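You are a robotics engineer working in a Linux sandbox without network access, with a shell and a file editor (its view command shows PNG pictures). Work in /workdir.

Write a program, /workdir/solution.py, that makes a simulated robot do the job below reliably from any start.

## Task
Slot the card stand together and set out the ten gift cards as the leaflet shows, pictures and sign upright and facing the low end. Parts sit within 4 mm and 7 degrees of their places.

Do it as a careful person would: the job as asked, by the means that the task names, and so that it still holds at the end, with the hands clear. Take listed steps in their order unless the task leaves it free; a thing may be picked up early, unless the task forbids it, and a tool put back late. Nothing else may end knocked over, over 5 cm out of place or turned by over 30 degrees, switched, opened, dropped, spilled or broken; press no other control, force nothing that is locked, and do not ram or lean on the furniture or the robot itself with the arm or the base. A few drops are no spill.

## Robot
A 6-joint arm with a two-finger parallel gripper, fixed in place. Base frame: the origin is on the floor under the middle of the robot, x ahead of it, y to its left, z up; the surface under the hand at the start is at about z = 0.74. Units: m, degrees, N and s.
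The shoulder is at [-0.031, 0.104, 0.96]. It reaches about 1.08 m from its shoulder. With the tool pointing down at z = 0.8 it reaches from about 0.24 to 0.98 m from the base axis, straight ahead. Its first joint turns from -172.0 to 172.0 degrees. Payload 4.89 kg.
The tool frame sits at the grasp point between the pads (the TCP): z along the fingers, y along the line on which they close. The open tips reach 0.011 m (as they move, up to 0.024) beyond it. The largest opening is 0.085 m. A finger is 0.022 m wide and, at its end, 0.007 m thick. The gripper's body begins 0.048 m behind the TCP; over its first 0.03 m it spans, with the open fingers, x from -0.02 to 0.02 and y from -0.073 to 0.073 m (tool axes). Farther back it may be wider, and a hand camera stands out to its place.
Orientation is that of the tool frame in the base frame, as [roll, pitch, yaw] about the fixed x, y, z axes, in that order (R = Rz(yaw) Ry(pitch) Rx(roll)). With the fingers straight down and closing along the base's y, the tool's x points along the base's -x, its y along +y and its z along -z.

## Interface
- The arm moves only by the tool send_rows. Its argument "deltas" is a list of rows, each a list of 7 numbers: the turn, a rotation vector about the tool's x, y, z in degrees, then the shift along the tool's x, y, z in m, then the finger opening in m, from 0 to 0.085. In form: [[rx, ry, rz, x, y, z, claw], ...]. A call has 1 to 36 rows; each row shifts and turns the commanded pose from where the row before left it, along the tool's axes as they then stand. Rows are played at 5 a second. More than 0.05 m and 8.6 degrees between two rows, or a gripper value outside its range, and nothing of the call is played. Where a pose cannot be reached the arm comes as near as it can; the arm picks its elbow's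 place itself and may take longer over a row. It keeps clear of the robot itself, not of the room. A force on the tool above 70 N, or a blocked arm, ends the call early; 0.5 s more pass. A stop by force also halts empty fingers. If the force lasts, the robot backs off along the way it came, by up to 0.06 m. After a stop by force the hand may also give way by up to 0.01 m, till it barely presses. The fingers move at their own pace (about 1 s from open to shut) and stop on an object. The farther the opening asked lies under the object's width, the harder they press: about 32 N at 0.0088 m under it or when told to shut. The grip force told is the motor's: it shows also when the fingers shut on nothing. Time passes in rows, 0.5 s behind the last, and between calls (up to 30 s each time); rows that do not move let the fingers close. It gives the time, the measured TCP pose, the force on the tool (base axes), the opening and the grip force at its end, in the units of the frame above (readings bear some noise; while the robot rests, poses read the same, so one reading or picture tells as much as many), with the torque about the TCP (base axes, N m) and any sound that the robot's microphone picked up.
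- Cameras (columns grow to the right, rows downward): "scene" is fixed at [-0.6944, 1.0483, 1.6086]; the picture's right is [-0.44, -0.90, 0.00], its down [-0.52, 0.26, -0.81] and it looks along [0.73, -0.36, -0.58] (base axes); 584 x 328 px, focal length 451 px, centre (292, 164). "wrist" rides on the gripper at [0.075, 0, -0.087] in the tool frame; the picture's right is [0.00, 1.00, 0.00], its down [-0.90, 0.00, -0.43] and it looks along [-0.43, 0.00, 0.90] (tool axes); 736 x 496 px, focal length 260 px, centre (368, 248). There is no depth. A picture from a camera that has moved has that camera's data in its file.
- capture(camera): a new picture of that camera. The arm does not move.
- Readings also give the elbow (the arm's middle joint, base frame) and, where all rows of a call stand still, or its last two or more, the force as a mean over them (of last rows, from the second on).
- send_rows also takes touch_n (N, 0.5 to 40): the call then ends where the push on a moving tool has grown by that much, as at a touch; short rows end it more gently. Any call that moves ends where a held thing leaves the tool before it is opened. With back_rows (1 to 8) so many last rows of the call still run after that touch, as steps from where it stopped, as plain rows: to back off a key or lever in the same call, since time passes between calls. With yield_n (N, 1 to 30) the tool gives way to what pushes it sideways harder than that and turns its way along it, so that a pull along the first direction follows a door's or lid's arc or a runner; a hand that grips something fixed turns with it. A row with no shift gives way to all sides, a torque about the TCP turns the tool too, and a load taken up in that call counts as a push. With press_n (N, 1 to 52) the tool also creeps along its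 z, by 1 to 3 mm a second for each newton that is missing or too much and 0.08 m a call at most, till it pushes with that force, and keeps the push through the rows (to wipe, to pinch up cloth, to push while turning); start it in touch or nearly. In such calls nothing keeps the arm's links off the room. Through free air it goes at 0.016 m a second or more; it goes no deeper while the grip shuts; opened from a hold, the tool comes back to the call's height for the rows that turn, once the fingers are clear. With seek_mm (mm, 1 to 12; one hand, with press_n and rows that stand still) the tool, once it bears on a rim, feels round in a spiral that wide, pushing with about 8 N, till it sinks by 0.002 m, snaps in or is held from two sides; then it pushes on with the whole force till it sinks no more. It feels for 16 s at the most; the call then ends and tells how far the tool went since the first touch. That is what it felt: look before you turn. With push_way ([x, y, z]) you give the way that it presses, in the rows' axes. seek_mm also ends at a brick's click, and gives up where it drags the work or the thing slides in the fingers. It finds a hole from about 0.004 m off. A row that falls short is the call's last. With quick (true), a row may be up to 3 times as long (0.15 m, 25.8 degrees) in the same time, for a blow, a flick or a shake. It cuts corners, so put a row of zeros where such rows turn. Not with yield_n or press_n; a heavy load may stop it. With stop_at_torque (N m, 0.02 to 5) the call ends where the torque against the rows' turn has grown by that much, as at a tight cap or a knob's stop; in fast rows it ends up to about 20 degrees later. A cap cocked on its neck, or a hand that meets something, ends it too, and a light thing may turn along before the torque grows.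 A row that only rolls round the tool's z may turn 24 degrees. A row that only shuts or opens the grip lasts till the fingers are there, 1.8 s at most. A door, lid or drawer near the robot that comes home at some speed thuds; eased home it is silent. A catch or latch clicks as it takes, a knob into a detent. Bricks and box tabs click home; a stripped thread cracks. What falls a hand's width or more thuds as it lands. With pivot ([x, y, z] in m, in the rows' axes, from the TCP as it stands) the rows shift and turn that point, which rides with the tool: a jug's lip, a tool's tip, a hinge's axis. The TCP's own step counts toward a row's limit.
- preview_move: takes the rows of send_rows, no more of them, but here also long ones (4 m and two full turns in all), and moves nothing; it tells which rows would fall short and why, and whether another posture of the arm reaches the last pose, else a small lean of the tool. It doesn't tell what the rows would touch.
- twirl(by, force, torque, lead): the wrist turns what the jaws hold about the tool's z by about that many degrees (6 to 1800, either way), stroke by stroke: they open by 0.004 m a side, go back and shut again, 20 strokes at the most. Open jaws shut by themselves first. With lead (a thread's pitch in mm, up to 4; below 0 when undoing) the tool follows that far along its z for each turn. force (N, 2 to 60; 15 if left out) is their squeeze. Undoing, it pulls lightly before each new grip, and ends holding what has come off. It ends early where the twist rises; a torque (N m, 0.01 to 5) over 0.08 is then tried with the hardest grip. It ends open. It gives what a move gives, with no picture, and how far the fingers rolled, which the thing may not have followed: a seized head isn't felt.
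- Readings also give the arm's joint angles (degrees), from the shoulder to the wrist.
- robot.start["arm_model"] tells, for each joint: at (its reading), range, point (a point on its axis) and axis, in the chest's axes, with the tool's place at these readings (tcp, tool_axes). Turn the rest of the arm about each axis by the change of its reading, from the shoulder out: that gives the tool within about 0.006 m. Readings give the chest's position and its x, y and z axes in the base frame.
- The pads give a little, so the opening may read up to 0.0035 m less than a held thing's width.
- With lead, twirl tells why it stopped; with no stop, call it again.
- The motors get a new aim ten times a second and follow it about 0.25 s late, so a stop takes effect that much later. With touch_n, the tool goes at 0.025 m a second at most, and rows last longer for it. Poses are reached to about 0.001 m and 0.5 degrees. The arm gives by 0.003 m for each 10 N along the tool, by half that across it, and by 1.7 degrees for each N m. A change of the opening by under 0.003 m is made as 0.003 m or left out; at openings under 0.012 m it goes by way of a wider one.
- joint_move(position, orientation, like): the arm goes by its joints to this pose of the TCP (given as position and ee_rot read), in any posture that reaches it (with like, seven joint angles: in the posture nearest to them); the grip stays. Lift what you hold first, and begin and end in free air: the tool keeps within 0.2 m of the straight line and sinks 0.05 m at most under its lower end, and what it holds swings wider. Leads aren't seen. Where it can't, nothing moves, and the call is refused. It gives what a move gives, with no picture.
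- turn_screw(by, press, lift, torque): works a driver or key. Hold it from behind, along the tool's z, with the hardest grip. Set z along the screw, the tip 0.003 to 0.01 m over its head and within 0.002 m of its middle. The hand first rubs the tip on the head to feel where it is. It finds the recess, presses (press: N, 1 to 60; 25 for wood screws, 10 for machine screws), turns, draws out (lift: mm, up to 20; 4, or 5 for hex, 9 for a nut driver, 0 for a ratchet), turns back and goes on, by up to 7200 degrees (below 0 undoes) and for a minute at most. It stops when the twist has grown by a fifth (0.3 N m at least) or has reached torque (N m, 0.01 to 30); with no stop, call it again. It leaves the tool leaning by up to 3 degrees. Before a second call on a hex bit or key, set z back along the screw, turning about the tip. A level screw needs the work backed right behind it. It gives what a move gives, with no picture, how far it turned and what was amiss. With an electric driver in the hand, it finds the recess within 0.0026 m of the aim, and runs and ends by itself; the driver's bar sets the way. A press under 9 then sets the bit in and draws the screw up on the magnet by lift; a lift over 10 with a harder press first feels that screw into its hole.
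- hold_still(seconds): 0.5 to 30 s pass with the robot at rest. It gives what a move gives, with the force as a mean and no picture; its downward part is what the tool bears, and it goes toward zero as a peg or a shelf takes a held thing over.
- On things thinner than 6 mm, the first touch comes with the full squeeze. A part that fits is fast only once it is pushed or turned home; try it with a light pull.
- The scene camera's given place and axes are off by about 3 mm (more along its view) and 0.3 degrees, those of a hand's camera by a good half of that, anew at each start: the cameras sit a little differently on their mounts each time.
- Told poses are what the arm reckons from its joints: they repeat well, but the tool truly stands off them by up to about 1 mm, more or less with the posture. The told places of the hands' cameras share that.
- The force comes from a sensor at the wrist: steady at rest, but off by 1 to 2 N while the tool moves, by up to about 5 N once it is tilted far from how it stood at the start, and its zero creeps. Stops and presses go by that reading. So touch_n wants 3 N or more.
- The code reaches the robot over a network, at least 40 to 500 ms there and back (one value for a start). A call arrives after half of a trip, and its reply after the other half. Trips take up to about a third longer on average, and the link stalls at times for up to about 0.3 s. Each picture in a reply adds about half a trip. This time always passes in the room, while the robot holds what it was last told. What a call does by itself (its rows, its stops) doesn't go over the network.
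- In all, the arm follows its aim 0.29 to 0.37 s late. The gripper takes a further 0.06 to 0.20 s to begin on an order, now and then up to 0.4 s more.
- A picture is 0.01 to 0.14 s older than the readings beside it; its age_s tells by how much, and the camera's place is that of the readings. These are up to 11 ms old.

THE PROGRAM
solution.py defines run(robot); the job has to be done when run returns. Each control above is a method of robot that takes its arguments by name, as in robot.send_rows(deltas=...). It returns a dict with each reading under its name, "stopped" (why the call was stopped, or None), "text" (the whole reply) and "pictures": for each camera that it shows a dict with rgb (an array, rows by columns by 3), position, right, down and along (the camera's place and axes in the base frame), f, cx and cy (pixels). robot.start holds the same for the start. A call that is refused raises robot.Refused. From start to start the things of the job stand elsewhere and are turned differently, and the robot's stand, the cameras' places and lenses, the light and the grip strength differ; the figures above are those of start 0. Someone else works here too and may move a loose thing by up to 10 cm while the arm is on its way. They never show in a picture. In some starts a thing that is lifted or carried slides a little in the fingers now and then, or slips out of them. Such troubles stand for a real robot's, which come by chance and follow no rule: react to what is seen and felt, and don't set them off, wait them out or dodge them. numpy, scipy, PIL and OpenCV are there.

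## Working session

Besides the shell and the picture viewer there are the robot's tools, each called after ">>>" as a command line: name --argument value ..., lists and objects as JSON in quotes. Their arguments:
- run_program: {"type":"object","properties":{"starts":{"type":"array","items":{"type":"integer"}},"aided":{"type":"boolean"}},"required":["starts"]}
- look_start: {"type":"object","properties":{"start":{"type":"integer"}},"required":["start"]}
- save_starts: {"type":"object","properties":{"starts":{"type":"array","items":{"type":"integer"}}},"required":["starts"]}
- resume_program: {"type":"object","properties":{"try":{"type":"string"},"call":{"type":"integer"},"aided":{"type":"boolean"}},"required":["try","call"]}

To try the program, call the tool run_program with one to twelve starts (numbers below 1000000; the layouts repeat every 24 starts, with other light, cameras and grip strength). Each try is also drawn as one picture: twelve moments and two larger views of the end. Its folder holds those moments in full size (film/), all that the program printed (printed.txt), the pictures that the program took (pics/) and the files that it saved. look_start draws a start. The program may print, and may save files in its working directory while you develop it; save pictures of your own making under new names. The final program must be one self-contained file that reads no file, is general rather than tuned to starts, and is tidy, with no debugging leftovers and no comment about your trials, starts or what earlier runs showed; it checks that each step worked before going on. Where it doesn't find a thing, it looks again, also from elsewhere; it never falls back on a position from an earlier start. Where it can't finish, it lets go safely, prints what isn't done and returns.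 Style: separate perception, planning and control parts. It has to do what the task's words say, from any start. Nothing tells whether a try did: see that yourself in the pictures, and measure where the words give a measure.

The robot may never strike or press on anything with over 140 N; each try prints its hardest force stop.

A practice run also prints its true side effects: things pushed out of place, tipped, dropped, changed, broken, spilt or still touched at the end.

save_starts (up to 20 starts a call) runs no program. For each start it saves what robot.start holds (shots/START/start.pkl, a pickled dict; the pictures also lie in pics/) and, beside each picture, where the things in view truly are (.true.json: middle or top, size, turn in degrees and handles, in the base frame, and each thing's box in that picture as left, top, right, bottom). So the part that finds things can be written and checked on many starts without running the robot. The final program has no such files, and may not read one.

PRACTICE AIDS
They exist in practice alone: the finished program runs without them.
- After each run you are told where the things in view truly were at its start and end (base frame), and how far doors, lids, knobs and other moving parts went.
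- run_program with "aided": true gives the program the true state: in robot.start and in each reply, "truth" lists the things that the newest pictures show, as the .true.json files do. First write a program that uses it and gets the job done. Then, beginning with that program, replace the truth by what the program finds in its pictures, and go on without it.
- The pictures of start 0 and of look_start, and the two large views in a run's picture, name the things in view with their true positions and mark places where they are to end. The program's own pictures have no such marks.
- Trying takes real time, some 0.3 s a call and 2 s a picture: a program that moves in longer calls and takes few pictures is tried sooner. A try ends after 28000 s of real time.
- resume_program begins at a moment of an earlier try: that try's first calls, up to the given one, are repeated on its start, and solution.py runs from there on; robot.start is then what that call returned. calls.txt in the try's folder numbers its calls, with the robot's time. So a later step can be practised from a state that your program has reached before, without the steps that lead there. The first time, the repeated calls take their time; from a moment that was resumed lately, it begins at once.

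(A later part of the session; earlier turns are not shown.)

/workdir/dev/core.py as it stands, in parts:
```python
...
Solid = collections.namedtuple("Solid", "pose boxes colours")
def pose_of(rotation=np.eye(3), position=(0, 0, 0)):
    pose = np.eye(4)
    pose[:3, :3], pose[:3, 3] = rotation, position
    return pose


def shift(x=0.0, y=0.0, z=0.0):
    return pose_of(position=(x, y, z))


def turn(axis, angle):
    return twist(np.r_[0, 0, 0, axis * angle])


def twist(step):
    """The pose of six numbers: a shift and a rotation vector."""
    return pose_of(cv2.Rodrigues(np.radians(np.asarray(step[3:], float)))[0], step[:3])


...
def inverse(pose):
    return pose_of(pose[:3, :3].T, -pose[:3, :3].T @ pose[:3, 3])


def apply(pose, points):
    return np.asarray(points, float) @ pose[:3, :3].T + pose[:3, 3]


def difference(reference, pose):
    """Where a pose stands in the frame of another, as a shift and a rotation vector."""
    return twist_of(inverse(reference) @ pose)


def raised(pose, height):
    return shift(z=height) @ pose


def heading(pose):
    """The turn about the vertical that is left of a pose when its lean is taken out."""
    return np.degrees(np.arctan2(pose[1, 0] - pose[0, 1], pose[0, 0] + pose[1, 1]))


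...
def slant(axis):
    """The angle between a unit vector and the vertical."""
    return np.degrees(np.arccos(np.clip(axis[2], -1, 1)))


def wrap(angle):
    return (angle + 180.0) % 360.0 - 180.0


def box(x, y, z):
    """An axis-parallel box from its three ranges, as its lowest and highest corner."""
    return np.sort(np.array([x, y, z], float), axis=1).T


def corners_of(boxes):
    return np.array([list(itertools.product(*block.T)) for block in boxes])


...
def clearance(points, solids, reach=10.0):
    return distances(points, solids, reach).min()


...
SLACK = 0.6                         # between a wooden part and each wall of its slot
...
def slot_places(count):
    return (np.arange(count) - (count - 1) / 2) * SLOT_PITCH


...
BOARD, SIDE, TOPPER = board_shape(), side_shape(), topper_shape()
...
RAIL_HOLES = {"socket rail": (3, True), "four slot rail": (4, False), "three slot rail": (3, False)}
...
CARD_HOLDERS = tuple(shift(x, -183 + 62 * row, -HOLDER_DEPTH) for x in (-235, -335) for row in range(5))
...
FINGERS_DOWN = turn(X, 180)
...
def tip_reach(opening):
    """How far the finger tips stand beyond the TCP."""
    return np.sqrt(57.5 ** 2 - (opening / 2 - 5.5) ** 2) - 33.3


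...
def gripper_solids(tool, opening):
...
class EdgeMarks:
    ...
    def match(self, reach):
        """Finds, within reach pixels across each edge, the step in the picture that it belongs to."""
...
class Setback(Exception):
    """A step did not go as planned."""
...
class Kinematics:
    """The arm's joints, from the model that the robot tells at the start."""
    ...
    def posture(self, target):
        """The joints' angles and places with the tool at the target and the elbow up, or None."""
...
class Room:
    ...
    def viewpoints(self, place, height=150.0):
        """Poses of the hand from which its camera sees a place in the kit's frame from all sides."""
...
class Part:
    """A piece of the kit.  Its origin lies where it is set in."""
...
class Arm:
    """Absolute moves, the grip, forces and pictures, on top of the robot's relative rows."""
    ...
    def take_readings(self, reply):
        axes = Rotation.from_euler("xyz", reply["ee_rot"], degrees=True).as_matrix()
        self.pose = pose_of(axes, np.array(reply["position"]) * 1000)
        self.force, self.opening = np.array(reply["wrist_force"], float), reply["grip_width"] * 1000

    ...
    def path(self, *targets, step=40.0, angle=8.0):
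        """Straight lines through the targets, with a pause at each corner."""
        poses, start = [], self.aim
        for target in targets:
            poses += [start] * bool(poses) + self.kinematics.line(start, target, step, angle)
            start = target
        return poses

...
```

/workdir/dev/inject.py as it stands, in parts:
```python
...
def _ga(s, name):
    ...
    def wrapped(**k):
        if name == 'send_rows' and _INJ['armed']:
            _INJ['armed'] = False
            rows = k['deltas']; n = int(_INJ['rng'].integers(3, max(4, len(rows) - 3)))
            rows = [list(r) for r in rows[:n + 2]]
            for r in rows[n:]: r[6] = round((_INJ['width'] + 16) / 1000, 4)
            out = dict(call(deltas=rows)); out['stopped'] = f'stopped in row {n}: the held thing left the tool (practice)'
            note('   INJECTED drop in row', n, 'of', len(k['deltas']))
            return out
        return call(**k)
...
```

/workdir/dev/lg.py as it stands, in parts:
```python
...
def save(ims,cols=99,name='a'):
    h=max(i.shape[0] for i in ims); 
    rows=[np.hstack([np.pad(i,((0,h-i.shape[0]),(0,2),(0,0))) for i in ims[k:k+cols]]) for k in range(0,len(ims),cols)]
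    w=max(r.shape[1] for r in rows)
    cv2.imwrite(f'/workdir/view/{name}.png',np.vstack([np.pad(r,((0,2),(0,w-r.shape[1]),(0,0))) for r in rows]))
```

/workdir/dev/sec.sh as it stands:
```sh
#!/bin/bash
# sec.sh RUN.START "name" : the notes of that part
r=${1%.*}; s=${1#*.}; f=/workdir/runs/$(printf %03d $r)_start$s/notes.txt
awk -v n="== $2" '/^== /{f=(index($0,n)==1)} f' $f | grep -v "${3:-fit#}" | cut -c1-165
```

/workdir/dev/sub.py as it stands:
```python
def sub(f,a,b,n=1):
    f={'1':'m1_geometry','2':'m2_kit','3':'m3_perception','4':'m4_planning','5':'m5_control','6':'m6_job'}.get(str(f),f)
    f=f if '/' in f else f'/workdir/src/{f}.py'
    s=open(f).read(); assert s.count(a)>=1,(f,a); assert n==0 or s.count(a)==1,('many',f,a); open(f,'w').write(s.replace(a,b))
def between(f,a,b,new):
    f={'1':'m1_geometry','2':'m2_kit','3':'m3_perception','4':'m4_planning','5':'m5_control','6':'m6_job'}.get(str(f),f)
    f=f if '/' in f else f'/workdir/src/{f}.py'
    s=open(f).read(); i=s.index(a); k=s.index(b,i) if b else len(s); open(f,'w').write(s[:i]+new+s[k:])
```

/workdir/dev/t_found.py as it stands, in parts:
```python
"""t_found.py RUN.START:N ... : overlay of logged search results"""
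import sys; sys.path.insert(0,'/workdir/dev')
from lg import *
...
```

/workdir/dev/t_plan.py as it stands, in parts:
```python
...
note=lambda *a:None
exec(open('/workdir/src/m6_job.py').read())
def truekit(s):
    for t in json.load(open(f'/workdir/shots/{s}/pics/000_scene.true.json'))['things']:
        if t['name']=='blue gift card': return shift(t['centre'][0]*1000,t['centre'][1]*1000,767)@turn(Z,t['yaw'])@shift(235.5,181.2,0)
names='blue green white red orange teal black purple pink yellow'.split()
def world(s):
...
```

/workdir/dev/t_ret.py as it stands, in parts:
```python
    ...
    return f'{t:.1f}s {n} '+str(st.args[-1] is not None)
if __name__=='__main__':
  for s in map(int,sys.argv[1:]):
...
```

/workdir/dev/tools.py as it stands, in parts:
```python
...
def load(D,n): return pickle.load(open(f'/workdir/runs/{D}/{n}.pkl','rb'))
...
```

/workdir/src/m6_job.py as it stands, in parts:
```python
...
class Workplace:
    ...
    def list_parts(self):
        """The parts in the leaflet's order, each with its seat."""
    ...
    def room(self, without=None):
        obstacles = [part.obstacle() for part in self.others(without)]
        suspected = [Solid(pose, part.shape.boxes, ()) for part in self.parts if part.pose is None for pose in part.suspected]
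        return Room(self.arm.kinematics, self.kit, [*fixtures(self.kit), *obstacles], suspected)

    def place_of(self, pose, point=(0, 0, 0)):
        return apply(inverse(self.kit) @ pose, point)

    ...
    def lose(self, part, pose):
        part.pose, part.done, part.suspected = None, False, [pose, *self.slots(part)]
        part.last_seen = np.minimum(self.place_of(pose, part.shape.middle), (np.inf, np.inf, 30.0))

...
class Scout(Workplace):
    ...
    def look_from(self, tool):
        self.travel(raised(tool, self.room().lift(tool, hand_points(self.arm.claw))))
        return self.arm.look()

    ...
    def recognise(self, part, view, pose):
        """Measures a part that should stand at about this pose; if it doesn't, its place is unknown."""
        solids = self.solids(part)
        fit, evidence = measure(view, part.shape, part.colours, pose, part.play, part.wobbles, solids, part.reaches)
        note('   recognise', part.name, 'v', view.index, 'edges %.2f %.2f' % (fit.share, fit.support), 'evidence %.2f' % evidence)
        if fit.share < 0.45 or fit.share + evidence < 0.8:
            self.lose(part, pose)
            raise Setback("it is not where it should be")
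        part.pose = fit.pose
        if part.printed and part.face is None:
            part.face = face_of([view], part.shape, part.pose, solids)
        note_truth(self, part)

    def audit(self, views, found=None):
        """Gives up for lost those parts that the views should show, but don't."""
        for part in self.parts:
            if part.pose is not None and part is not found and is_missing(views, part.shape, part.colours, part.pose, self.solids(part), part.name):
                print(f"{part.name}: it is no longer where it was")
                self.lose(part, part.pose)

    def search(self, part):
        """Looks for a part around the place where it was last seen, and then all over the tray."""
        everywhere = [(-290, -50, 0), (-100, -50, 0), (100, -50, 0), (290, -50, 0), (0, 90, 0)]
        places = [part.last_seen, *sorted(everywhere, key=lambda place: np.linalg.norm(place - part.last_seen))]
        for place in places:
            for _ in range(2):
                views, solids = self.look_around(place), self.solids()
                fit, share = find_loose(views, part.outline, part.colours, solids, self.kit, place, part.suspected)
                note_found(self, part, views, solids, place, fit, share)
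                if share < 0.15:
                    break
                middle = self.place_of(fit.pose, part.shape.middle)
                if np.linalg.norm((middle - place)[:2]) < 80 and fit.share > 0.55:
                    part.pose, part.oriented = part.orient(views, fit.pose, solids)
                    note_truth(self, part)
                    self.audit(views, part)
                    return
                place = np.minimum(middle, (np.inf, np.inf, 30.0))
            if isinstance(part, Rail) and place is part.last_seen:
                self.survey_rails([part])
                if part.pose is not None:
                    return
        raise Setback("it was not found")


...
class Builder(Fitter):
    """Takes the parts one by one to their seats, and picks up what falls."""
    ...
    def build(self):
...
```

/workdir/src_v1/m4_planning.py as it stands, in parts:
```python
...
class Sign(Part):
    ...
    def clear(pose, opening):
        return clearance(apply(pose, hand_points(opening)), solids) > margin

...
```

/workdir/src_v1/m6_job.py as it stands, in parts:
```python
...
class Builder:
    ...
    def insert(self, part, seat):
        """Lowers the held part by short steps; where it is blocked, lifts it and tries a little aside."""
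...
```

View /workdir/view/a.png

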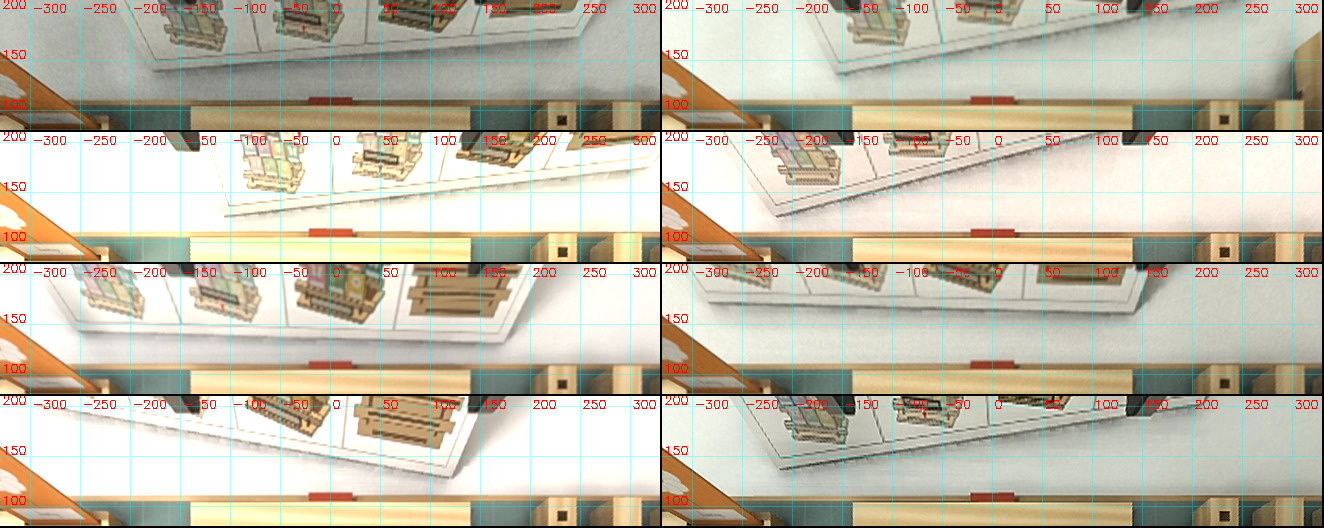

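```bash
cd /workdir; cat > dev/sim.py <<'E'
"""my own rough physics model of the kit, with a stand-in robot; perception is replaced by truth + noise"""
import sys,os; os.environ['OMP_NUM_THREADS']=os.environ['OPENBLAS_NUM_THREADS']='1'; sys.path.insert(0,'/workdir/dev')
import mujoco,pickle,json,time,types,glob
LOG=[]
def note(*a): LOG.append(' '.join(str(x) for x in a))
note_truth=note_found=checkpoint=lambda *a:None
ncall=lambda:0
import numpy as np
np.set_printoptions(precision=1,suppress=True,linewidth=200)
for f in sorted(glob.glob(os.environ.get('SRC','/workdir/src')+'/m*.py')): exec(compile(open(f).read(),f,'exec'))
_print=print
def print(*a): note('PRINT',*a)
NAMES='blue green white red orange teal black purple pink yellow'.split()
def truekit(s):
    for t in json.load(open(f'/workdir/shots/{s}/pics/000_scene.true.json'))['things']:
        if t['name']=='blue gift card': return shift(t['centre'][0]*1000,t['centre'][1]*1000,767)@turn(Z,t['yaw'])@shift(235.5,181.2,0)
def quat(p): return Rotation.from_matrix(p[:3,:3]).as_quat(scalar_first=True)
def S(v): return ' '.join('%.6f'%x for x in v)
def G(b,pose=np.eye(4),extra=''):
    b=np.array(b,float); return f'<geom type="box" pos="{S(apply(pose,b.mean(0))/1000)}" quat="{S(quat(pose))}" size="{S((b[1]-b[0])/2000)}" {extra}/>'
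def slotted(x,y,z,floor,slots,extra=''):
    "a bar along x with slots (x, length, width, mouth) on its middle line"
    ym=sum(y)/2; w=max(s[3] for s in slots); out=[box(x,y,(z[0],floor)),box(x,(y[0],ym-w/2),(floor,z[1])),box(x,(ym+w/2,y[1]),(floor,z[1]))]; ch=[]
    ends=[x[0]]+[e for s in sorted(slots) for e in (s[0]-s[1]/2,s[0]+s[1]/2)]+[x[1]]
    out+=[box((a,b),(ym-w/2,ym+w/2),(floor,z[1])) for a,b in zip(ends[::2],ends[1::2])]
    for c,l,n,m in slots:
        for sg in (-1,1):
            if m<w: out.append(box((c-l/2,c+l/2),(ym+sg*m/2,ym+sg*w/2),(floor,z[1])))
            if n<m:
                out.append(box((c-l/2,c+l/2),(ym+sg*n/2,ym+sg*(m/2+2)),(floor,z[1]-2.5)))
                d=(m-n)/2; ch.append((box((-l/2,l/2),(0,sg*2),(0,np.hypot(d,2.5))),shift(c,ym+sg*n/2,z[1]-2.5)@turn(X,-sg*np.degrees(np.arctan2(d,2.5)))))
    return [(b,np.eye(4)) for b in out]+ch
def placed(pose,l): return [(b,pose@p) for b,p in l]
def plain(l): return [(b,np.eye(4)) for b in l]
def statics(leaf):
    g=plain([box((-900,440),(-248,500),(-60,-27)),box((-399,399),(-218,100),(-27,-12)),box((-135,-125.3),(-20,20),(-12,-2)),box((125.3,135),(-20,20),(-12,-2)),box((-20,20),(-96,-86.3),(-12,-2)),box((-20,20),(86.3,96),(-12,-2)),box((-2000,2000),(-2000,2000),(-800,-767)),box((-96.4,96.4),(-62,86),(-12,0))])
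    g+=slotted((-125,125),(-86,-62),(-12,0),-9,[(0,161.3,7.2,7.2)])
    for sg in (-1,1):
        g+=placed(shift(sg*100,0,0)@turn(Z,90),slotted((-62,86),(-4,4),(-12,0),-9,[(11,91.3,7.2,7.2)]))+plain([box((sg*104,sg*125),(-62,86),(-12,0))])
        g+=slotted((sg*88-54,sg*88+54),(-177,-152),(-12,0),-9,[(sg*88,91.3,7.2,7.2)])
    for y in range(-183,66,62): g+=slotted((-378,-193),(y-10,y+10),(-12,0),-9,[(x,66,2.7,5.5) for x in (-335,-235)])
    g+=placed(shift(370,-121.7,0)@turn(Z,90),slotted((-88.3,89.7),(-12,12),(-12,0),-9,[(0,161.3,7.2,7.2)]))
    for y in (11,72): g+=slotted((356,381),(y-12.5,y+12.5),(-12,4),-9,[(368.6,8.8,8.8,8.8)])
    return g+[(box((-212,212),(0,6),(0,300)),leaf)]
def part_geoms(p):
    if isinstance(p,Rail):
        n,so=RAIL_HOLES[p.name]
        g=slotted((-143,143),(-12,12),(-16,0),-13,[(x,66,3.1,5.5) for x in slot_places(n)]+[(x,8.8,8.8,8.8) for x in (-127,127) if so])
        return g+plain([box(x,(-12,12),(-20,-16)) for x in ((-143,-103.5),(-96.5,96.5),(103.5,143))])
    if isinstance(p,Topper):
        return plain([TOPPER.boxes[0]])+[(box((-9,9),(-3,3),(-7,7)),shift(sg*11.5,0,79)@turn(Y,-sg*55)) for sg in (-1,1)]+[(box((-7,7),(-3,3),(-8.5,8.5)),shift(sg*10,0,62)) for sg in (-1,1)]
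    return plain(p.shape.boxes)
ARC=np.polyfit(np.linspace(0,.0425,20),[(tip_reach(2000*q)-tip_reach(0))/1000 for q in np.linspace(0,.0425,20)],2)[::-1]
def model(parts,leaf,mu):
    t=tip_reach(0); x=f'''<mujoco><option timestep="0.00125" cone="elliptic" impratio="5" integrator="implicitfast" iterations="30" tolerance="1e-7"/>
<default><geom solref="0.004 1" solimp="0.97 0.998 0.0003" friction="{mu} 0.005 0.0001" density="650" contype="1" conaffinity="3"/></default><worldbody>'''
    x+=''.join(G(b,p) for b,p in statics(leaf))
    for i,p in enumerate(parts): x+=f'<body name="p{i}" pos="{i*.4-4} 1.5 -0.7"><freejoint/>'+''.join(G(b,q) for b,q in part_geoms(p))+'</body>'
    H='contype="2" conaffinity="0" mass="0"'; x+='<body name="aim" mocap="true"/><body name="hand" gravcomp="1"><freejoint/><inertial pos="0 0 0" mass="1" diaginertia=".01 .01 .01"/>'
    x+=''.join(G(b,extra=H) for b in (box((-20,20),(-24,24),(-70,-48)),box((-38,38),(-42,42),(-240,-66)),box((38,100),(-22,22),(-125,-75))))
    for k,a in enumerate((0,180)):
        x+=f'<body gravcomp="1" quat="{S(quat(turn(Z,a)))}"><inertial pos="0 0 0" mass=".05" diaginertia="1e-4 1e-4 1e-4"/><joint name="y{k}" type="slide" axis="0 1 0" range="0 .0425" armature=".5" damping="60" solreflimit=".004 1"/><joint name="z{k}" type="slide" axis="0 0 1" armature=".2"/>'
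        x+=G(box((-11,11),(0,3),(t-38,t)),extra=H+' priority="1" friction="0.9 0.005 0.0001" condim="4"')
        x+=''.join(G(so.boxes[j],so.pose,H) for so in gripper_solids(np.eye(4),0)[:3] for j in range(len(so.boxes)) if not (j==0 and len(so.boxes)>1))+G(box((-11,11),(3,7.5),(t-38,t)),extra=H)+'</body>'
    E='solref=".004 1" solimp=".99 .999 .001"'
    x+='</body></worldbody><equality><weld body1="aim" body2="hand" solref="-5000 -100" solimp=".5 .5 .001" torquescale="1"/>'+f'<joint joint1="y0" joint2="y1" {E}/>'+''.join(f'<joint joint1="z{k}" joint2="y{k}" polycoef="0 {ARC[1]} {ARC[2]} 0 0" {E}/>' for k in (0,1))
    return mujoco.MjModel.from_xml_string(x+'</equality><actuator><position joint="y0" kp="40000" forcerange="-60 60"/></actuator></mujoco>')
class Robot:
    class Refused(Exception): pass
    def __init__(s,start,kit,parts,rng):
        s.kit,s.rng,s.parts,s.kin=kit,rng,parts,Kinematics(start)
        a=rng.uniform(-12,12); s.leaf=shift(rng.uniform(-90,90),rng.uniform(126,150)+212*abs(np.sin(np.radians(a))),-27)@turn(Z,a)@turn(X,-35)
        s.m=model(parts,s.leaf,rng.uniform(.35,.6)); s.d=mujoco.MjData(s.m); s.h=s.m.body('hand').id; s.hq=7*len(parts); s.claw=85.; s.slip=None; s.off=0; s.t=0; s.calls=0; s.film=[]; s.hard=0
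        s.geoms=[np.flatnonzero(s.m.geom_bodyid==i+1) for i in range(len(parts))]
        s.hand(kit@shift(0,-100,300)@turn(Z,-90)@FINGERS_DOWN)
    def hand(s,pose,claw=85.):
        s.aim=pose; p=inverse(s.kit)@pose; s.d.qpos[s.hq:s.hq+7]=np.r_[p[:3,3]/1000,quat(p)]; s.d.mocap_pos[0]=p[:3,3]/1000; s.d.mocap_quat[0]=quat(p); s.claw=claw
        s.d.qpos[s.hq+7:]=[claw/2000,(tip_reach(claw)-tip_reach(0))/1000]*2; s.d.ctrl[0]=claw/2000; s.d.qvel[6*len(s.parts):]=0
    def put(s,part,pose):
        i=s.parts.index(part); p=inverse(s.kit)@pose; s.d.qpos[7*i:7*i+7]=np.r_[p[:3,3]/1000,quat(p)]; s.d.qvel[6*i:6*i+6]=0
    def at(s,k): q=s.d.qpos[k:k+7]; return s.kit@pose_of(Rotation.from_quat(q[3:],scalar_first=True).as_matrix(),q[:3]*1000)
    def true(s,part): return s.at(7*s.parts.index(part))
    def force(s): return s.kit[:3,:3]@(s.d.qpos[s.hq:s.hq+3]-s.d.mocap_pos[0])*s.K
    K=10000.
    def quiet(s):
        "nothing moves and the hand touches nothing"
        g=s.m.geom_bodyid[s.d.contact.geom]
        return np.abs(s.d.qvel[:6*len(s.parts)].reshape(-1,6)*(1,1,1,.03,.03,.03)).max()<.004 and not (g>=s.h).any()
    def tick(s,dt,claw):
        s.t+=dt; s.claw+=np.clip(claw-s.claw,-85*dt,85*dt); s.d.ctrl[0]=(s.claw-(2 if s.claw<=0 else 0))/2000
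        p=inverse(s.kit)@s.aim; s.d.mocap_pos[0]=p[:3,3]/1000; s.d.mocap_quat[0]=quat(p)
        if s.slip and s.t>s.slip[0]:
            i=s.parts.index(s.slip[1]); s.m.geom_conaffinity[s.geoms[i]]=1; s.m.body_conaffinity[i+1]=1; s.d.qvel[6*i+3:6*i+6]+=s.rng.normal(size=3)*.3; s.off=(s.t+.4,i); s.slip=None; s.left=s.t+.25
            note('   SLIP at',apply(inverse(s.kit),s.true(s.parts[i])[:3,3]))
        if s.off and s.t>s.off[0]: s.m.geom_conaffinity[s.geoms[s.off[1]]]=3; s.m.body_conaffinity[s.off[1]+1]=3; s.off=0
        if s.calm>3 and not s.off:
            keep=s.d.qpos[s.hq:].copy(); s.hand(s.aim,s.claw); mujoco.mj_kinematics(s.m,s.d); mujoco.mj_collision(s.m,s.d)
            if s.quiet(): return
            s.d.qpos[s.hq:]=keep; s.calm=0
        mujoco.mj_step(s.m,s.d,int(round(dt/s.m.opt.timestep))); s.calm=s.calm+1 if s.quiet() else 0
    calm=0; left=None
    def wait(s,t):
        s.calm=0
        for _ in range(int(t/.02)): s.tick(.02,s.claw)
    def send_rows(s,deltas,touch_n=None):
        s.calls+=1; f0=s.force(); stopped=None
        if s.slip and s.slip[0] is None: s.slip=None
        for n,r in enumerate(deltas):
            step=np.r_[np.array(r[3:6])*1000,r[:3]]; a=s.aim; L=np.linalg.norm(step[:3])
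            if L>50.01 or np.linalg.norm(step[3:])>8.6: raise s.Refused('long row %s'%step)
            T=max(.2,L/25) if touch_n else .2
            if len(deltas)==1: T=max(T,abs(r[6]*1000-s.claw)/85+.15)
            if n%4==0 and step.any():
                q=s.kin.posture(a@twist(step))
                if q is None or q[0][2]<2 or abs(q[0][5])>175: note('   UNREACHABLE row',None if q is None else q[0])
            N=int(np.ceil(T/(.01 if L>10 and not touch_n else .02))); dt=T/N
            for i in range(N):
                s.aim=a@twist(step*(i+1)/N); s.tick(dt,r[6]*1000); f=s.force(); s.hard=max(s.hard,np.linalg.norm(f))
                if s.left and s.t>s.left: stopped='the held thing left the tool'; s.left=None
                elif touch_n and L>0 and -(f-f0)@(a[:3,:3]@step[:3])/L>touch_n: stopped='touch'
                elif np.linalg.norm(f)>70 and L>0 and f@(a[:3,:3]@step[:3])<0 and i>2: stopped='force'
                if stopped: break
            if stopped: break
        if stopped: s.aim=s.at(s.hq)
        for _ in range(40 if s.slip or s.off or s.left else 6): s.tick(.02,r[6]*1000)
        if s.left and s.t>s.left: stopped='the held thing left the tool'; s.left=None
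        s.film.append((len(LOG),s.d.qpos.copy()))
        return s.reply(stopped)
    def reply(s,stopped=None):
        p=s.at(s.hq); return dict(position=p[:3,3]/1000,ee_rot=Rotation.from_matrix(p[:3,:3]).as_euler('xyz',degrees=True),wrist_force=s.force(),grip_width=max(0,2*s.d.qpos[s.hq+7]),stopped=stopped)
RGB=dict(blue=(60,110,200),green=(70,150,70),white=(240,240,240),red=(200,40,40),orange=(230,130,40),teal=(20,140,140),black=(40,40,40),purple=(130,70,180),pink=(240,150,190),yellow=(235,210,60),side=(130,80,45),rail=(235,200,130),butterfly=(255,110,220),sign=(150,220,255))
def draw(r,qpos,centre,az=-70,el=35,span=420,size=(330,260),ghost=None):
    m=r.m; d=mujoco.MjData(m); d.qpos[:]=qpos; mujoco.mj_kinematics(m,d)
    fw=-np.array([np.cos(np.radians(az))*np.cos(np.radians(el)),np.sin(np.radians(az))*np.cos(np.radians(el)),np.sin(np.radians(el))]); rt=np.cross(fw,Z); rt/=np.linalg.norm(rt); dn=np.cross(fw,rt); k=span/size[0]
    u,v=np.meshgrid((np.arange(size[0])-size[0]/2)*k,(np.arange(size[1])-size[1]/2)*k); O=centre+u[...,None]*rt+v[...,None]*dn-fw*2000
    D=np.full(u.shape,np.inf); im=np.zeros((*u.shape,3))
    for g in range(m.ngeom):
        R,c,h=d.geom_xmat[g].reshape(3,3),d.geom_xpos[g]*1000,m.geom_size[g]*1000; b=m.geom_bodyid[g]
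        col=(200,175,130) if b==0 else (70,70,80) if b>len(r.parts) else next(RGB[w] for w in r.parts[b-1].name.split() if w in RGB)
        if b==0 and h.max()>200: col=(80,120,105) if abs(h[0]-399)<1 else (205,205,200) if h.max()<1500 else (90,70,50)
        q=(corners_of([np.array([-h,h])])[0]@R.T+c-centre)@np.array([rt,dn]).T/k+np.array(size)/2; lo,hi=np.clip(q.min(0),0,9999).astype(int),np.clip(q.max(0)+2,0,9999).astype(int); w=np.s_[lo[1]:hi[1],lo[0]:hi[0]]
        o=(O[w]-c)@R; ray=fw@R+1e-9; a1,a2=(-h-o)/ray,(h-o)/ray; near=np.minimum(a1,a2); t=near.max(-1); hit=(t<np.maximum(a1,a2).min(-1))&(t<D[w])
        sh=.55+.45*np.abs(R.T@np.array([.3,-.45,.84])); D[w][hit]=t[hit]; im[w][hit]=np.array(col)[::-1]*sh[near.argmax(-1)[hit],None]
    e=np.abs(cv2.Laplacian(np.minimum(D,5000),-1))>3; im[e]*=.6
    return im.astype(np.uint8)
def montage(ims,cols=4,name='a'):
    ims=ims+[ims[0]*0]*(-len(ims)%cols); cv2.imwrite(f'/workdir/view/{name}.png',np.vstack([np.hstack(ims[i:i+cols]) for i in range(0,len(ims),cols)]))

class Virtual(Builder):
    def __init__(s,start,rng):
        d=pickle.load(open(f'/workdir/shots/{start}/start.pkl','rb')); s.kit=truekit(start); s.board=Part('base',BOARD,s.kit); s.board.done=True; s.list_parts(); s.held=s.grip=None; s.rng=rng
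        s.r=r=Robot(d,s.kit,s.parts,rng); r.start={**d,**r.reply()}; r.start['ee_rot']=d['ee_rot']; s.arm=Arm(r); s.arm.take_readings(r.reply()); s.arm.aim=s.arm.pose.copy(); s.arm.look=s.arm.look_from_afar=lambda:None
        for p in s.parts:
            if isinstance(p,Card): p.pose=s.kit@CARD_HOLDERS[NAMES.index(p.name.split()[0])]@turn(X,-3)
            if isinstance(p,Rail): p.pose=s.kit@shift({'s':200,'t':255,'f':311}[p.name[0]],-60,8)@turn(Z,90)
            if p.printed: p.face=1
            r.put(p,raised(p.pose,.05))
    def noisy(s,part,k=1.): return s.r.true(part)@shift(*part.shape.middle)@twist(s.rng.normal(size=6)*(.3,.3,.3,.3,.3,.3)*k)@shift(*-part.shape.middle)
    def nearest(s,part,pose,true):
        flips=part.shape.flips() if part.printed else [turn(Z,a) for a in part.turns]
        return min((true@f for f in flips),key=lambda q:np.linalg.norm(difference(pose,q)[3:]))
    def recognise(s,part,view,pose):
        q=s.nearest(part,pose,s.noisy(part,.5)); e=difference(pose,q)
        if np.linalg.norm(e[:3])>5 or np.linalg.norm(e[3:])>13: s.lose(part,pose); raise Setback('it is not where it should be')
        part.pose=q
    def audit(s,views,found=None):
        for p in s.parts:
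            if p.pose is not None and p is not found:
                q=s.nearest(p,p.pose,s.r.true(p)); e=np.linalg.norm(apply(q,p.shape.skin)-apply(p.pose,p.shape.skin),axis=1).mean()
                if e>7: print(f'{p.name}: it is no longer where it was'); s.lose(p,p.pose)
    def search(s,part):
        s.arm.claw=85.; s.look_from(next(s.room().viewpoints(part.last_seen),raised(s.arm.aim,60))); s.r.wait(1.5)
        q=s.noisy(part,1.3); mid=s.place_of(q,part.shape.middle)
        note('   FOUND',part.name,mid,'normal slant %.0f up slant %.0f'%(slant(q[:3,1]),slant(q[:3,2]))); s.falls.append((part.name,inverse(s.kit)@q))
        if mid[2]<-100: raise Setback('it was not found')
        part.oriented=not part.printed or q[2,1]<.5
        part.pose=q if part.oriented else q@part.shape.flips()[2*int(s.rng.integers(2))]
        s.audit([],part)
    def check_seat(s,part):
        if isinstance(part,Rail): s.grip=inverse(s.arm.pose)@s.nearest(part,s.arm.pose@s.grip,s.noisy(part,.3))
        part.pose=s.arm.pose@s.grip; b=part.bearers[0]
        if b is not s.board: b.pose=s.nearest(b,b.pose,s.noisy(b,.2))
    def seat_now(s,p):
        seat=p.seat()@(shift(-SLACK+.1,-SLACK+.1) if isinstance(p,Side) else np.eye(4)); s.r.put(p,raised(seat,.05)); p.pose=seat; s.r.calm=0
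    def move(s,part,pick,stopover):
        if part is not s.victim and part.tries<=1 and part.name not in dict(s.falls) and s.undisturbed(part):
            note('   (skipped)'); s.seat_now(part); s.r.wait(.2); return
        Builder.move(s,part,pick,stopover)
    def undisturbed(s,part):
        lost=[Solid(s.r.true(p),p.shape.boxes,()) for p in s.parts if p.name in dict(s.falls) and not p.done]
        return all(clearance(apply(q,part.shape.skin),lost)>4 for q in (s.r.true(part),part.seat())) and np.linalg.norm(difference(s.r.true(part),part.pose)[:3])<4
    def close_on(s,part,*a,**k):
        Builder.close_on(s,part,*a,**k)
        if part is s.victim and s.when: s.r.slip=(s.r.t+s.when,part); s.when=None
        e=difference(s.arm.pose@s.grip,s.nearest(part,s.arm.pose@s.grip,s.r.true(part))); note('      grip error',e)
    def let_go(s,part):
        s.r.slip=None; Builder.let_go(s,part); s.r.wait(.6)
    def wrong(s):
        out=[]
        for p in s.parts:
            ref=s.kit@p.place if p.bearers[0] is s.board else min((s.r.true(p.bearers[0])@turn(Z,a) for a in (0,180)),key=lambda q:abs(wrap(heading(q)-heading(s.kit))))@p.place
            e=min((difference(ref,s.r.true(p)@turn(Z,a)) for a in p.turns),key=lambda e:np.linalg.norm(e[3:]))
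            if np.linalg.norm(e[:3])>4 or np.linalg.norm(e[3:])>9: out.append(p.name)
        return out
KINDS=dict(Side=(0,2),Rail=(2,5),Card=(5,15),Topper=(15,17),Sign=(17,18))
def trial(kind,seed):
    LOG.clear(); rng=np.random.default_rng(seed); b=Virtual(int(rng.integers(24)),rng); k=int(rng.integers(*KINDS[kind])); b.falls=[]; b.victim=b.parts[k]; b.when=rng.uniform(.7,4.8)
    for p in b.parts[:k]: b.seat_now(p); p.done=True
    b.r.wait(.4); t0=time.time()
    try: b.finish() if hasattr(b,'finish') else b.build()
    except Setback as e: note('STOP',e)
    except Exception as e:
        import traceback; note('CRASH',traceback.format_exc()[-600:])
    b.log=list(LOG); b.time=time.time()-t0
    return b
def summary(b):
    steps=[l.split(' call')[0].split()[-1] for l in b.log if l.startswith('== ') and l[3:].startswith(tuple(dict(b.falls)) or ('?',))]
    short=''.join(dict(search='s',move='m',retrieve='R',lay_down='L').get(x,x[0].upper()) for x in steps); w=b.wrong()
    f=b.falls and (apply(b.falls[0][1],b.victim.shape.middle).round().astype(int).tolist(),round(slant(b.falls[0][1][:3,1])),round(slant(b.falls[0][1][:3,2])))
    flags=[k for k in ('UNREACHABLE','CRASH','STOP','no longer','NO PLAN') if any(k in l for l in b.log)]
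    return f"{'FAIL' if w else 'ok  '} {b.victim.name[:10]:10s} {f} {short} {' '.join(flags)} {[x[:9] for x in w[:3]] or ''} {b.r.hard:.0f}N {b.time:.0f}s"
if __name__=='__main__':
    kind=sys.argv[1]
    for seed in range(*map(int,sys.argv[2:])):
        b=trial(kind,seed); _print(kind,seed,summary(b),flush=True)
        pickle.dump((b.log,b.r.film,b.r.d.qpos.copy(),b.falls),open(f'/tmp/sim/{kind}{seed}.pkl','wb'))
E
mkdir -p /tmp/sim; time python3 dev/sim.py Card 0 3; python3 -c "
import pickle; print('\n'.join(pickle.load(open('/tmp/sim/Card0.pkl','rb'))[0][:40]))"
```

```text
Card 0 FAIL teal card  ([41, -8, 44], 101, 11) ms NO PLAN ['teal card'] 28N 7s
Card 1 ok   orange car ([-235, -73, 1], 0, 90) msRsm   30N 17s
Card 2 FAIL white card ([34, 29, 44], 88, 2) ms NO PLAN ['white car'] 27N 10s
== teal card move call 0
   grasp [  0.   0. 101. 180.   0.   0.] 30.0 False
   gripped 1.6928376855531868 [0.  0.  0.1]
      grip error [-0.3  0.   0.   0.   0.1 -0. ]
   SLIP at [ 17.4 -27.6 125.1]
PRINT teal card: it slipped out of the fingers
== teal card search call 0
   FOUND teal card [40.7 -8.3 43.7] normal slant 101 up slant 11
NO PLAN teal card [ 40.3 -17.1   0.1 -11.4   0.4  -0.2]
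== pink card move call 0
   (skipped)
NO PLAN teal card [ 40.3 -17.1   0.1 -11.4   0.4  -0.2]
== green card move call 0
   (skipped)
NO PLAN teal card [ 40.3 -17.1   0.1 -11.4   0.4  -0.2]
== yellow card move call 0
   (skipped)
NO PLAN teal card [ 40.3 -17.1   0.1 -11.4   0.4  -0.2]
== left butterfly move call 0
   (skipped)
NO PLAN teal card [ 40.3 -17.1   0.1 -11.4   0.4  -0.2]
== right butterfly move call 0
   (skipped)
NO PLAN teal card [ 40.3 -17.1   0.1 -11.4   0.4  -0.2]
== sign move call 0
   (skipped)
NO PLAN teal card [ 40.3 -17.1   0.1 -11.4   0.4  -0.2]
NO PLAN teal card [ 40.3 -17.1   0.1 -11.4   0.4  -0.2]
PRINT not done: ['teal card']
real	0m35.497s
user	0m34.935s
sys	0m0.150s
```

```bash
cd /workdir; cat > dev/batch.sh <<'E'
#!/bin/bash
# batch.sh OUT "Kind a b" ... : runs on a frozen copy of src
out=$1; shift; rm -rf /tmp/src_$out; cp -r /workdir/src /tmp/src_$out; export SRC=/tmp/src_$out
for j in "$@"; do set -- $j; for ((i=$2;i<$3;i+=4)); do echo $1 $i $((i+4<$3?i+4:$3)); done; done | xargs -P2 -L1 python3 /workdir/dev/sim.py > /tmp/sim/$out.raw 2>&1
sort -k1,1 -k2,2n /tmp/sim/$out.raw > /tmp/sim/$out.txt
awk '{n[$1]++; if($3=="FAIL")f[$1]++} END{for(k in n) print k,f[k]+0,"failed of",n[k]}' /tmp/sim/$out.txt
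E
chmod +x dev/batch.sh; cat > dev/simview.py <<'E'
"""simview.py Card3 Rail7:12 ... : end (or frame) pictures; Card3/a-b: a film"""
import sys; sys.path.insert(0,'/workdir/dev')
from sim import *
ims=[]; opt=dict(a.split('=') for a in sys.argv[1:] if '=' in a)
for a in [a for a in sys.argv[1:] if '=' not in a]:
    k,seed,fr=re.match(r'([A-Za-z]+)(\d+)(?::(.*))?',a).groups(); log,film,q,falls=pickle.load(open(f'/tmp/sim/{k}{seed}.pkl','rb'))
    rng=np.random.default_rng(int(seed)); b=Virtual(int(rng.integers(24)),rng); i=int(rng.integers(*KINDS[k]))
    first=next((j for j,(n,_) in enumerate(film) if any('FOUND' in l for l in log[:n+1])),-1)
    idx=[first] if not fr else range(*map(int,fr.split('-'))) if '-' in fr[1:] else [int(fr)]
    for j in idx:
        qq=film[j][1]; c=qq[7*i:7*i+3]*1000; c=apply(pose_of(Rotation.from_quat(qq[7*i+3:7*i+7],scalar_first=True).as_matrix(),c),b.parts[i].shape.middle)
        for az in opt.get('az','-120').split(','):
            im=draw(b.r,qq,c,float(az),float(opt.get('el',35)),float(opt.get('span',400))); cv2.putText(im,f'{k}{seed}:{j}',(3,14),0,.5,(0,0,255),1); ims.append(im)
montage(ims)
E
time dev/batch.sh b0 "Card 0 40" "Rail 0 24"; cat /tmp/sim/b0.txt
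```

```text
Still running in the background as job /tmp/bash_jobs.1000/ebad0818d34d (pid 6956).
```

```bash
cd /workdir; cat /tmp/bash_jobs.1000/ebad0818d34d/stdout | cut -c1-150; (dev/batch.sh b1 "Side 0 16" "Topper 0 20" "Sign 0 12" > /tmp/sim/b1.out &) 
```

```text
Card 13 failed of 40
Rail 13 failed of 24
Card 0 FAIL teal card  ([41, -8, 44], 101, 11) ms NO PLAN ['teal card'] 28N 7s
Card 1 ok   orange car ([-235, -73, 1], 0, 90) msRsm   30N 14s
Card 2 FAIL white card ([34, 29, 44], 88, 2) ms NO PLAN ['white car'] 27N 9s
Card 3 FAIL red card   ([-176, 37, 9], 153, 63) ms NO PLAN ['red card', 'orange ca'] 26N 3s
Card 4 ok   yellow car ([-303, -52, 0], 0, 90) msRsm   30N 11s
Card 5 ok   green card ([-168, -54, 9], 140, 90) msRm   28N 11s
Card 6 FAIL orange car ([-13, 78, 1], 179, 89) ms NO PLAN ['orange ca'] 29N 4s
Card 7 FAIL teal card  ([14, -33, 28], 1, 89) mss no longer NO PLAN ['teal card', 'green car', 'yellow ca'] 30N 635s
Card 8 FAIL blue card  ([-201, -124, 32], 104, 14) msRsRsRsRs NO PLAN ['blue card', 'green car', 'sign'] 29N 7s
Card 9 ok   green card ([0, -41, 60], 84, 6) ms   28N 3s
Card 10 ok   yellow car ([-336, 65, 35], 90, 0) msmm   28N 9s
Card 11 FAIL black card ([-27, 92, -1], 169, 101) ms NO PLAN ['black car'] 27N 7s
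Card 12 ok   white card ([-234, -54, 36], 96, 6) msm   27N 8s
Card 13 ok   green card ([0, -41, 59], 83, 7) ms   28N 4s
Card 14 ok   green card ([-61, -57, 45], 91, 1) msRm   28N 11s
Card 15 ok   teal card  ([-334, -183, 36], 90, 1) msm   28N 5s
Card 16 ok   orange car ([-235, 65, 35], 91, 1) msmm   27N 11s
Card 17 ok   green card ([-153, -69, 14], 146, 56) msRm   28N 15s
Card 18 FAIL blue card  ([-208, -8, 0], 161, 88) ms NO PLAN ['blue card'] 29N 84s
Card 19 ok   purple car ([-58, 12, 114], 100, 10) msRmmm   30N 71s
Card 20 FAIL white card ([-189, -121, 112], 90, 20) msRsRsRsRs no longer NO PLAN ['white car'] 23N 19s
Card 21 ok   pink card  ([-68, -32, 60], 96, 6) ms   24N 3s
Card 22 ok   blue card  ([-103, 6, 101], 84, 6) ms   29N 4s
Card 23 FAIL teal card  ([0, -41, 59], 84, 6) ms NO PLAN ['teal card', 'green car', 'sign'] 28N 15s
Card 24 ok   blue card  ([-206, 8, 1], 179, 90) msRm   30N 13s
Card 25 ok   black card ([-334, -125, 35], 84, 6) msm   27N 8s
Card 26 FAIL purple car ([-228, -51, 1], 1, 89) msRs NO PLAN ['purple ca', 'sign'] 30N 11s
Card 27 ok   teal card  ([-35, -57, 24], 146, 56) msRm   30N 15s
Card 28 ok   green card ([-182, -62, -1], 165, 87) msRm UNREACHABLE  28N 13s
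Card 29 ok   red card   ([-235, -2, 35], 84, 6) msm   26N 6s
Card 30 ok   white card ([69, 56, 144], 88, 2) ms   27N 4s
Card 31 ok   yellow car ([-336, 68, 35], 93, 3) msmm   28N 10s
Card 32 ok   black card ([-16, 58, 156], 102, 12) msRm   29N 15s
Card 33 ok   purple car ([-275, -18, 23], 129, 39) msRm UNREACHABLE  30N 14s
Card 34 ok   red card   ([-68, 57, 143], 89, 1) ms   26N 5s
Card 35 ok   blue card  ([-235, -188, 36], 83, 7) msm   28N 5s
Card 36 FAIL black card ([-248, -63, 31], 103, 13) msRsRsRsRs NO PLAN ['black car', 'white car'] 25N 7s
Card 37 ok   pink card  ([-236, -64, 36], 83, 7) msm   27N 7s
Card 38 ok   purple car ([-336, -54, 35], 97, 7) msmm   29N 10s
Card 39 FAIL orange car ([-5, 29, 45], 82, 8) ms NO PLAN ['orange ca'] 29N 11s
Rail 0 FAIL four slot  ([16, 11, 69], 158, 68) ms NO PLAN ['four slot', 'blue card', 'purple ca'] 27N 26s
Rail 1 ok   four slot  ([285, -52, 14], 78, 13) msm   21N 20s
Rail 2 FAIL socket rai ([83, 7, 61], 99, 22) msmsmsmsms NO PLAN ['socket ra', 'red card', 'black car'] 26N 52s
Rail 3 ok   socket rai ([169, -41, -2], 90, 0) msm   24N 7s
Rail 4 FAIL three slot ([239, -58, -2], 90, 0) msmmmmmssRmsmssss no longer NO PLAN ['socket ra', 'red card', 'black car'] 35N 51s
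Rail 5 FAIL three slot ([236, -61, -2], 90, 0) msmmmmsRssRmss UNREACHABLE no longer NO PLAN ['blue card', 'orange ca'] 30N 30s
Rail 6 FAIL four slot  ([246, -41, 18], 90, 1) msmssmsmsmsmsmsmsms no longer NO PLAN ['socket ra', 'four slot', 'red card'] 70N 111s
Rail 7 ok   four slot  ([202, -38, 22], 91, 4) msm   20N 11s
Rail 8 ok   socket rai ([182, -52, -1], 90, 0) msm   24N 7s
Rail 9 FAIL three slot ([36, -32, 26], 110, 20) msmsmsmsmsmss no longer NO PLAN ['socket ra', 'four slot', 'purple ca'] 25N 15s
Rail 10 FAIL three slot ([255, -60, -3], 90, 0) msmmmssRm no longer NO PLAN ['purple ca'] 28N 20s
Rail 11 ok   socket rai ([131, -32, 26], 161, 109) msLsm   26N 19s
Rail 12 ok   socket rai ([201, -59, -2], 90, 0) msm   24N 12s
Rail 13 FAIL three slot ([19, -40, 27], 151, 61) msmmmmsRsmsRmss no longer ['orange ca'] 28N 38s
Rail 14 FAIL three slot ([221, -59, 60], 91, 26) msmmmmsmsmsmsmssssRm no longer NO PLAN ['socket ra', 'four slot', 'purple ca'] 29N 23s
Rail 15 FAIL three slot ([255, -60, -1], 90, 1) msmmmssRm no longer NO PLAN ['purple ca'] 28N 21s
Rail 16 ok   four slot  ([311, -60, -2], 91, 1) msm   20N 21s
Rail 17 FAIL three slot ([233, -56, -1], 90, 0) msmmmmsRssRmss no longer NO PLAN ['blue card', 'orange ca'] 30N 42s
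Rail 18 ok   four slot  ([182, -35, 78], 105, 29) msm   27N 10s
Rail 19 ok   four slot  ([228, -44, 41], 90, 13) msm   20N 18s
Rail 20 ok   socket rai ([200, -60, -2], 90, 0) msm   24N 10s
Rail 21 FAIL three slot ([169, -90, -2], 90, 179) msLsLsmmmssRm no longer NO PLAN ['purple ca'] 28N 30s
Rail 22 ok   four slot  ([1, 12, 65], 90, 0) msmsmsm   27N 40s
Rail 23 FAIL three slot ([47, -73, 12], 180, 90) msLsmsmsmsmsmss no longer NO PLAN ['socket ra', 'four slot', 'purple ca'] 28N 21s
```

```bash
cd /workdir; cat > dev/simlog.py <<'E'
import pickle,sys,re
log,film,_,_=pickle.load(open(f'/tmp/sim/{sys.argv[1]}.pkl','rb')); seen=set(); out=[]
for i,l in enumerate(log):
    if 'NO PLAN' in l and l in seen or 'skipped' in l or (i+1<len(log) and 'skipped' in log[i+1]) or len(sys.argv)>3 and re.search(sys.argv[3],l): continue
    seen.add(l); out.append(f"{sum(n<=i for n,_ in film):3d} "+l.replace(' call 0','')[:600 if 'CRASH' in l else 140])
print('\n'.join(out[:int(sys.argv[2]) if len(sys.argv)>2 else 40]))
E
python3 dev/simlog.py Rail15 26; dev/sec.sh 21.3 "three slot rail"
```

```text
  0 == three slot rail move
  1    grasp [  0.    0.   16.8 180.    0.    0. ] 38.0 False
  4    gripped 23.9301748244694 [ 0.  -0.   0.9]
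  4       grip error [ 0.1  0.   0.2  0.1 -0.1 -0. ]
  4    SLIP at [254.9 -60.   22.8]
  5 PRINT three slot rail: it slipped out of the fingers
  7 == three slot rail search
  8    FOUND three slot rail [254.6 -59.8  -1.5] normal slant 90 up slant 1
  8 == three slot rail move
  9    grasp [  0.    0.   16.8 180.    0.    0. ] 38.0 False
 12    gripped 23.929956661378508 [-0.2  0.2  0.4]
 12       grip error [-0.   0.   0.2 -0.  -0.1 -0. ]
 17    feel 0 [ 4.5  2.2 -3. ] -> [3.  2.1 6.8] F [-0.  -0.1  0.3]
 18    feel 0 [ 0.   2.2 -7. ] -> [-0.   2.1  2.8] F [-0.  -0.1  0.3]
 19    feel 0 [ 0.  -0.6 -7. ] -> [0.  0.1 0. ] F [-0.   0.2  0.2]
 22 released three slot rail [-0.  -0.6  0.1  0.1 -0.2  0.2] True
 25 PRINT purple card: it is no longer where it was
 25 PRINT orange card: it is no longer where it was
 25 == purple card search
 26    FOUND purple card [-510.5   63.9  -26.2] normal slant 179 up slant 91
 26 NO PLAN purple card [-517.1   19.9  -25.7  -90.5    6.6   -6.7]
 26 == orange card search
 27    FOUND orange card [373.2  68.5   5.3] normal slant 180 up slant 90
 27 == orange card retrieve
 27    grasp [  47.1    0.    70.   127.3    0.  -127.3] 11.397678628945538 True
 30    gripped 6.480708500601157 [-0.8 -1.5  5.6]
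== three slot rail move call 79
   recognise three slot rail v 21 edges 1.00 1.00 evidence 1.00
      truth-belief [ 0.65 -0.82  0.15] yaw -0.1 tilt 0 believed 0.1
   grasp [  0.     0.    16.83 180.     0.     0.  ] 38.0 False
   gripped 23.900000000000002 [-0.4  0.   0.7]
      truth-belief [ 0.58 -0.05  0.39] yaw -0.0 tilt 8 believed 8.1
   feel 91 [ 4.5  2.2 -3. ] -> [3.42 2.05 7.45] F [ 0.71 -0.14  0.4 ]
   feel 92 [ 0.   2.2 -7. ] -> [0.49 1.68 7.53] F [0.14 0.57 0.7 ]
   feel 93 [-0.7  2.2 -7. ] -> [-0.43  2.18  3.53] F [0.21 0.21 0.7 ]
   feel 94 [-0.7 -0.6 -7. ] -> [-0.35  0.27  0.62] F [0.21 1.2  1.  ]
   recognise three slot rail v 23 edges 0.92 0.91 evidence 0.30
      truth-belief [0.03 0.2  0.42] yaw 0.0 tilt 0 believed 0.0
released three slot rail [-0.27 -0.58  0.74  0.04 -0.06  0.03] True
```

```bash
cd /workdir; python3 - <<'E'
import sys; sys.path.insert(0,'dev')
from sub import *
sub('dev/sim.py',"s.r.put(p,raised(seat,.05)); p.pose=seat; s.r.calm=0","p.pose=seat; s.r.calm=0\n        if isinstance(p,(Card,Topper)): seat=s.nearest(p.bearers[0],p.bearers[0].pose,s.r.true(p.bearers[0]))@p.place\n        s.r.put(p,raised(seat,.05))")
E
python3 dev/simview.py Card2 Card3 Card6 Card7 Card8 Card11 Card18 Card20 Card23 Card26 Card36 Card39 Rail0 Rail2 Rail6 Rail14 span=330
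```

```text
(no output)
```

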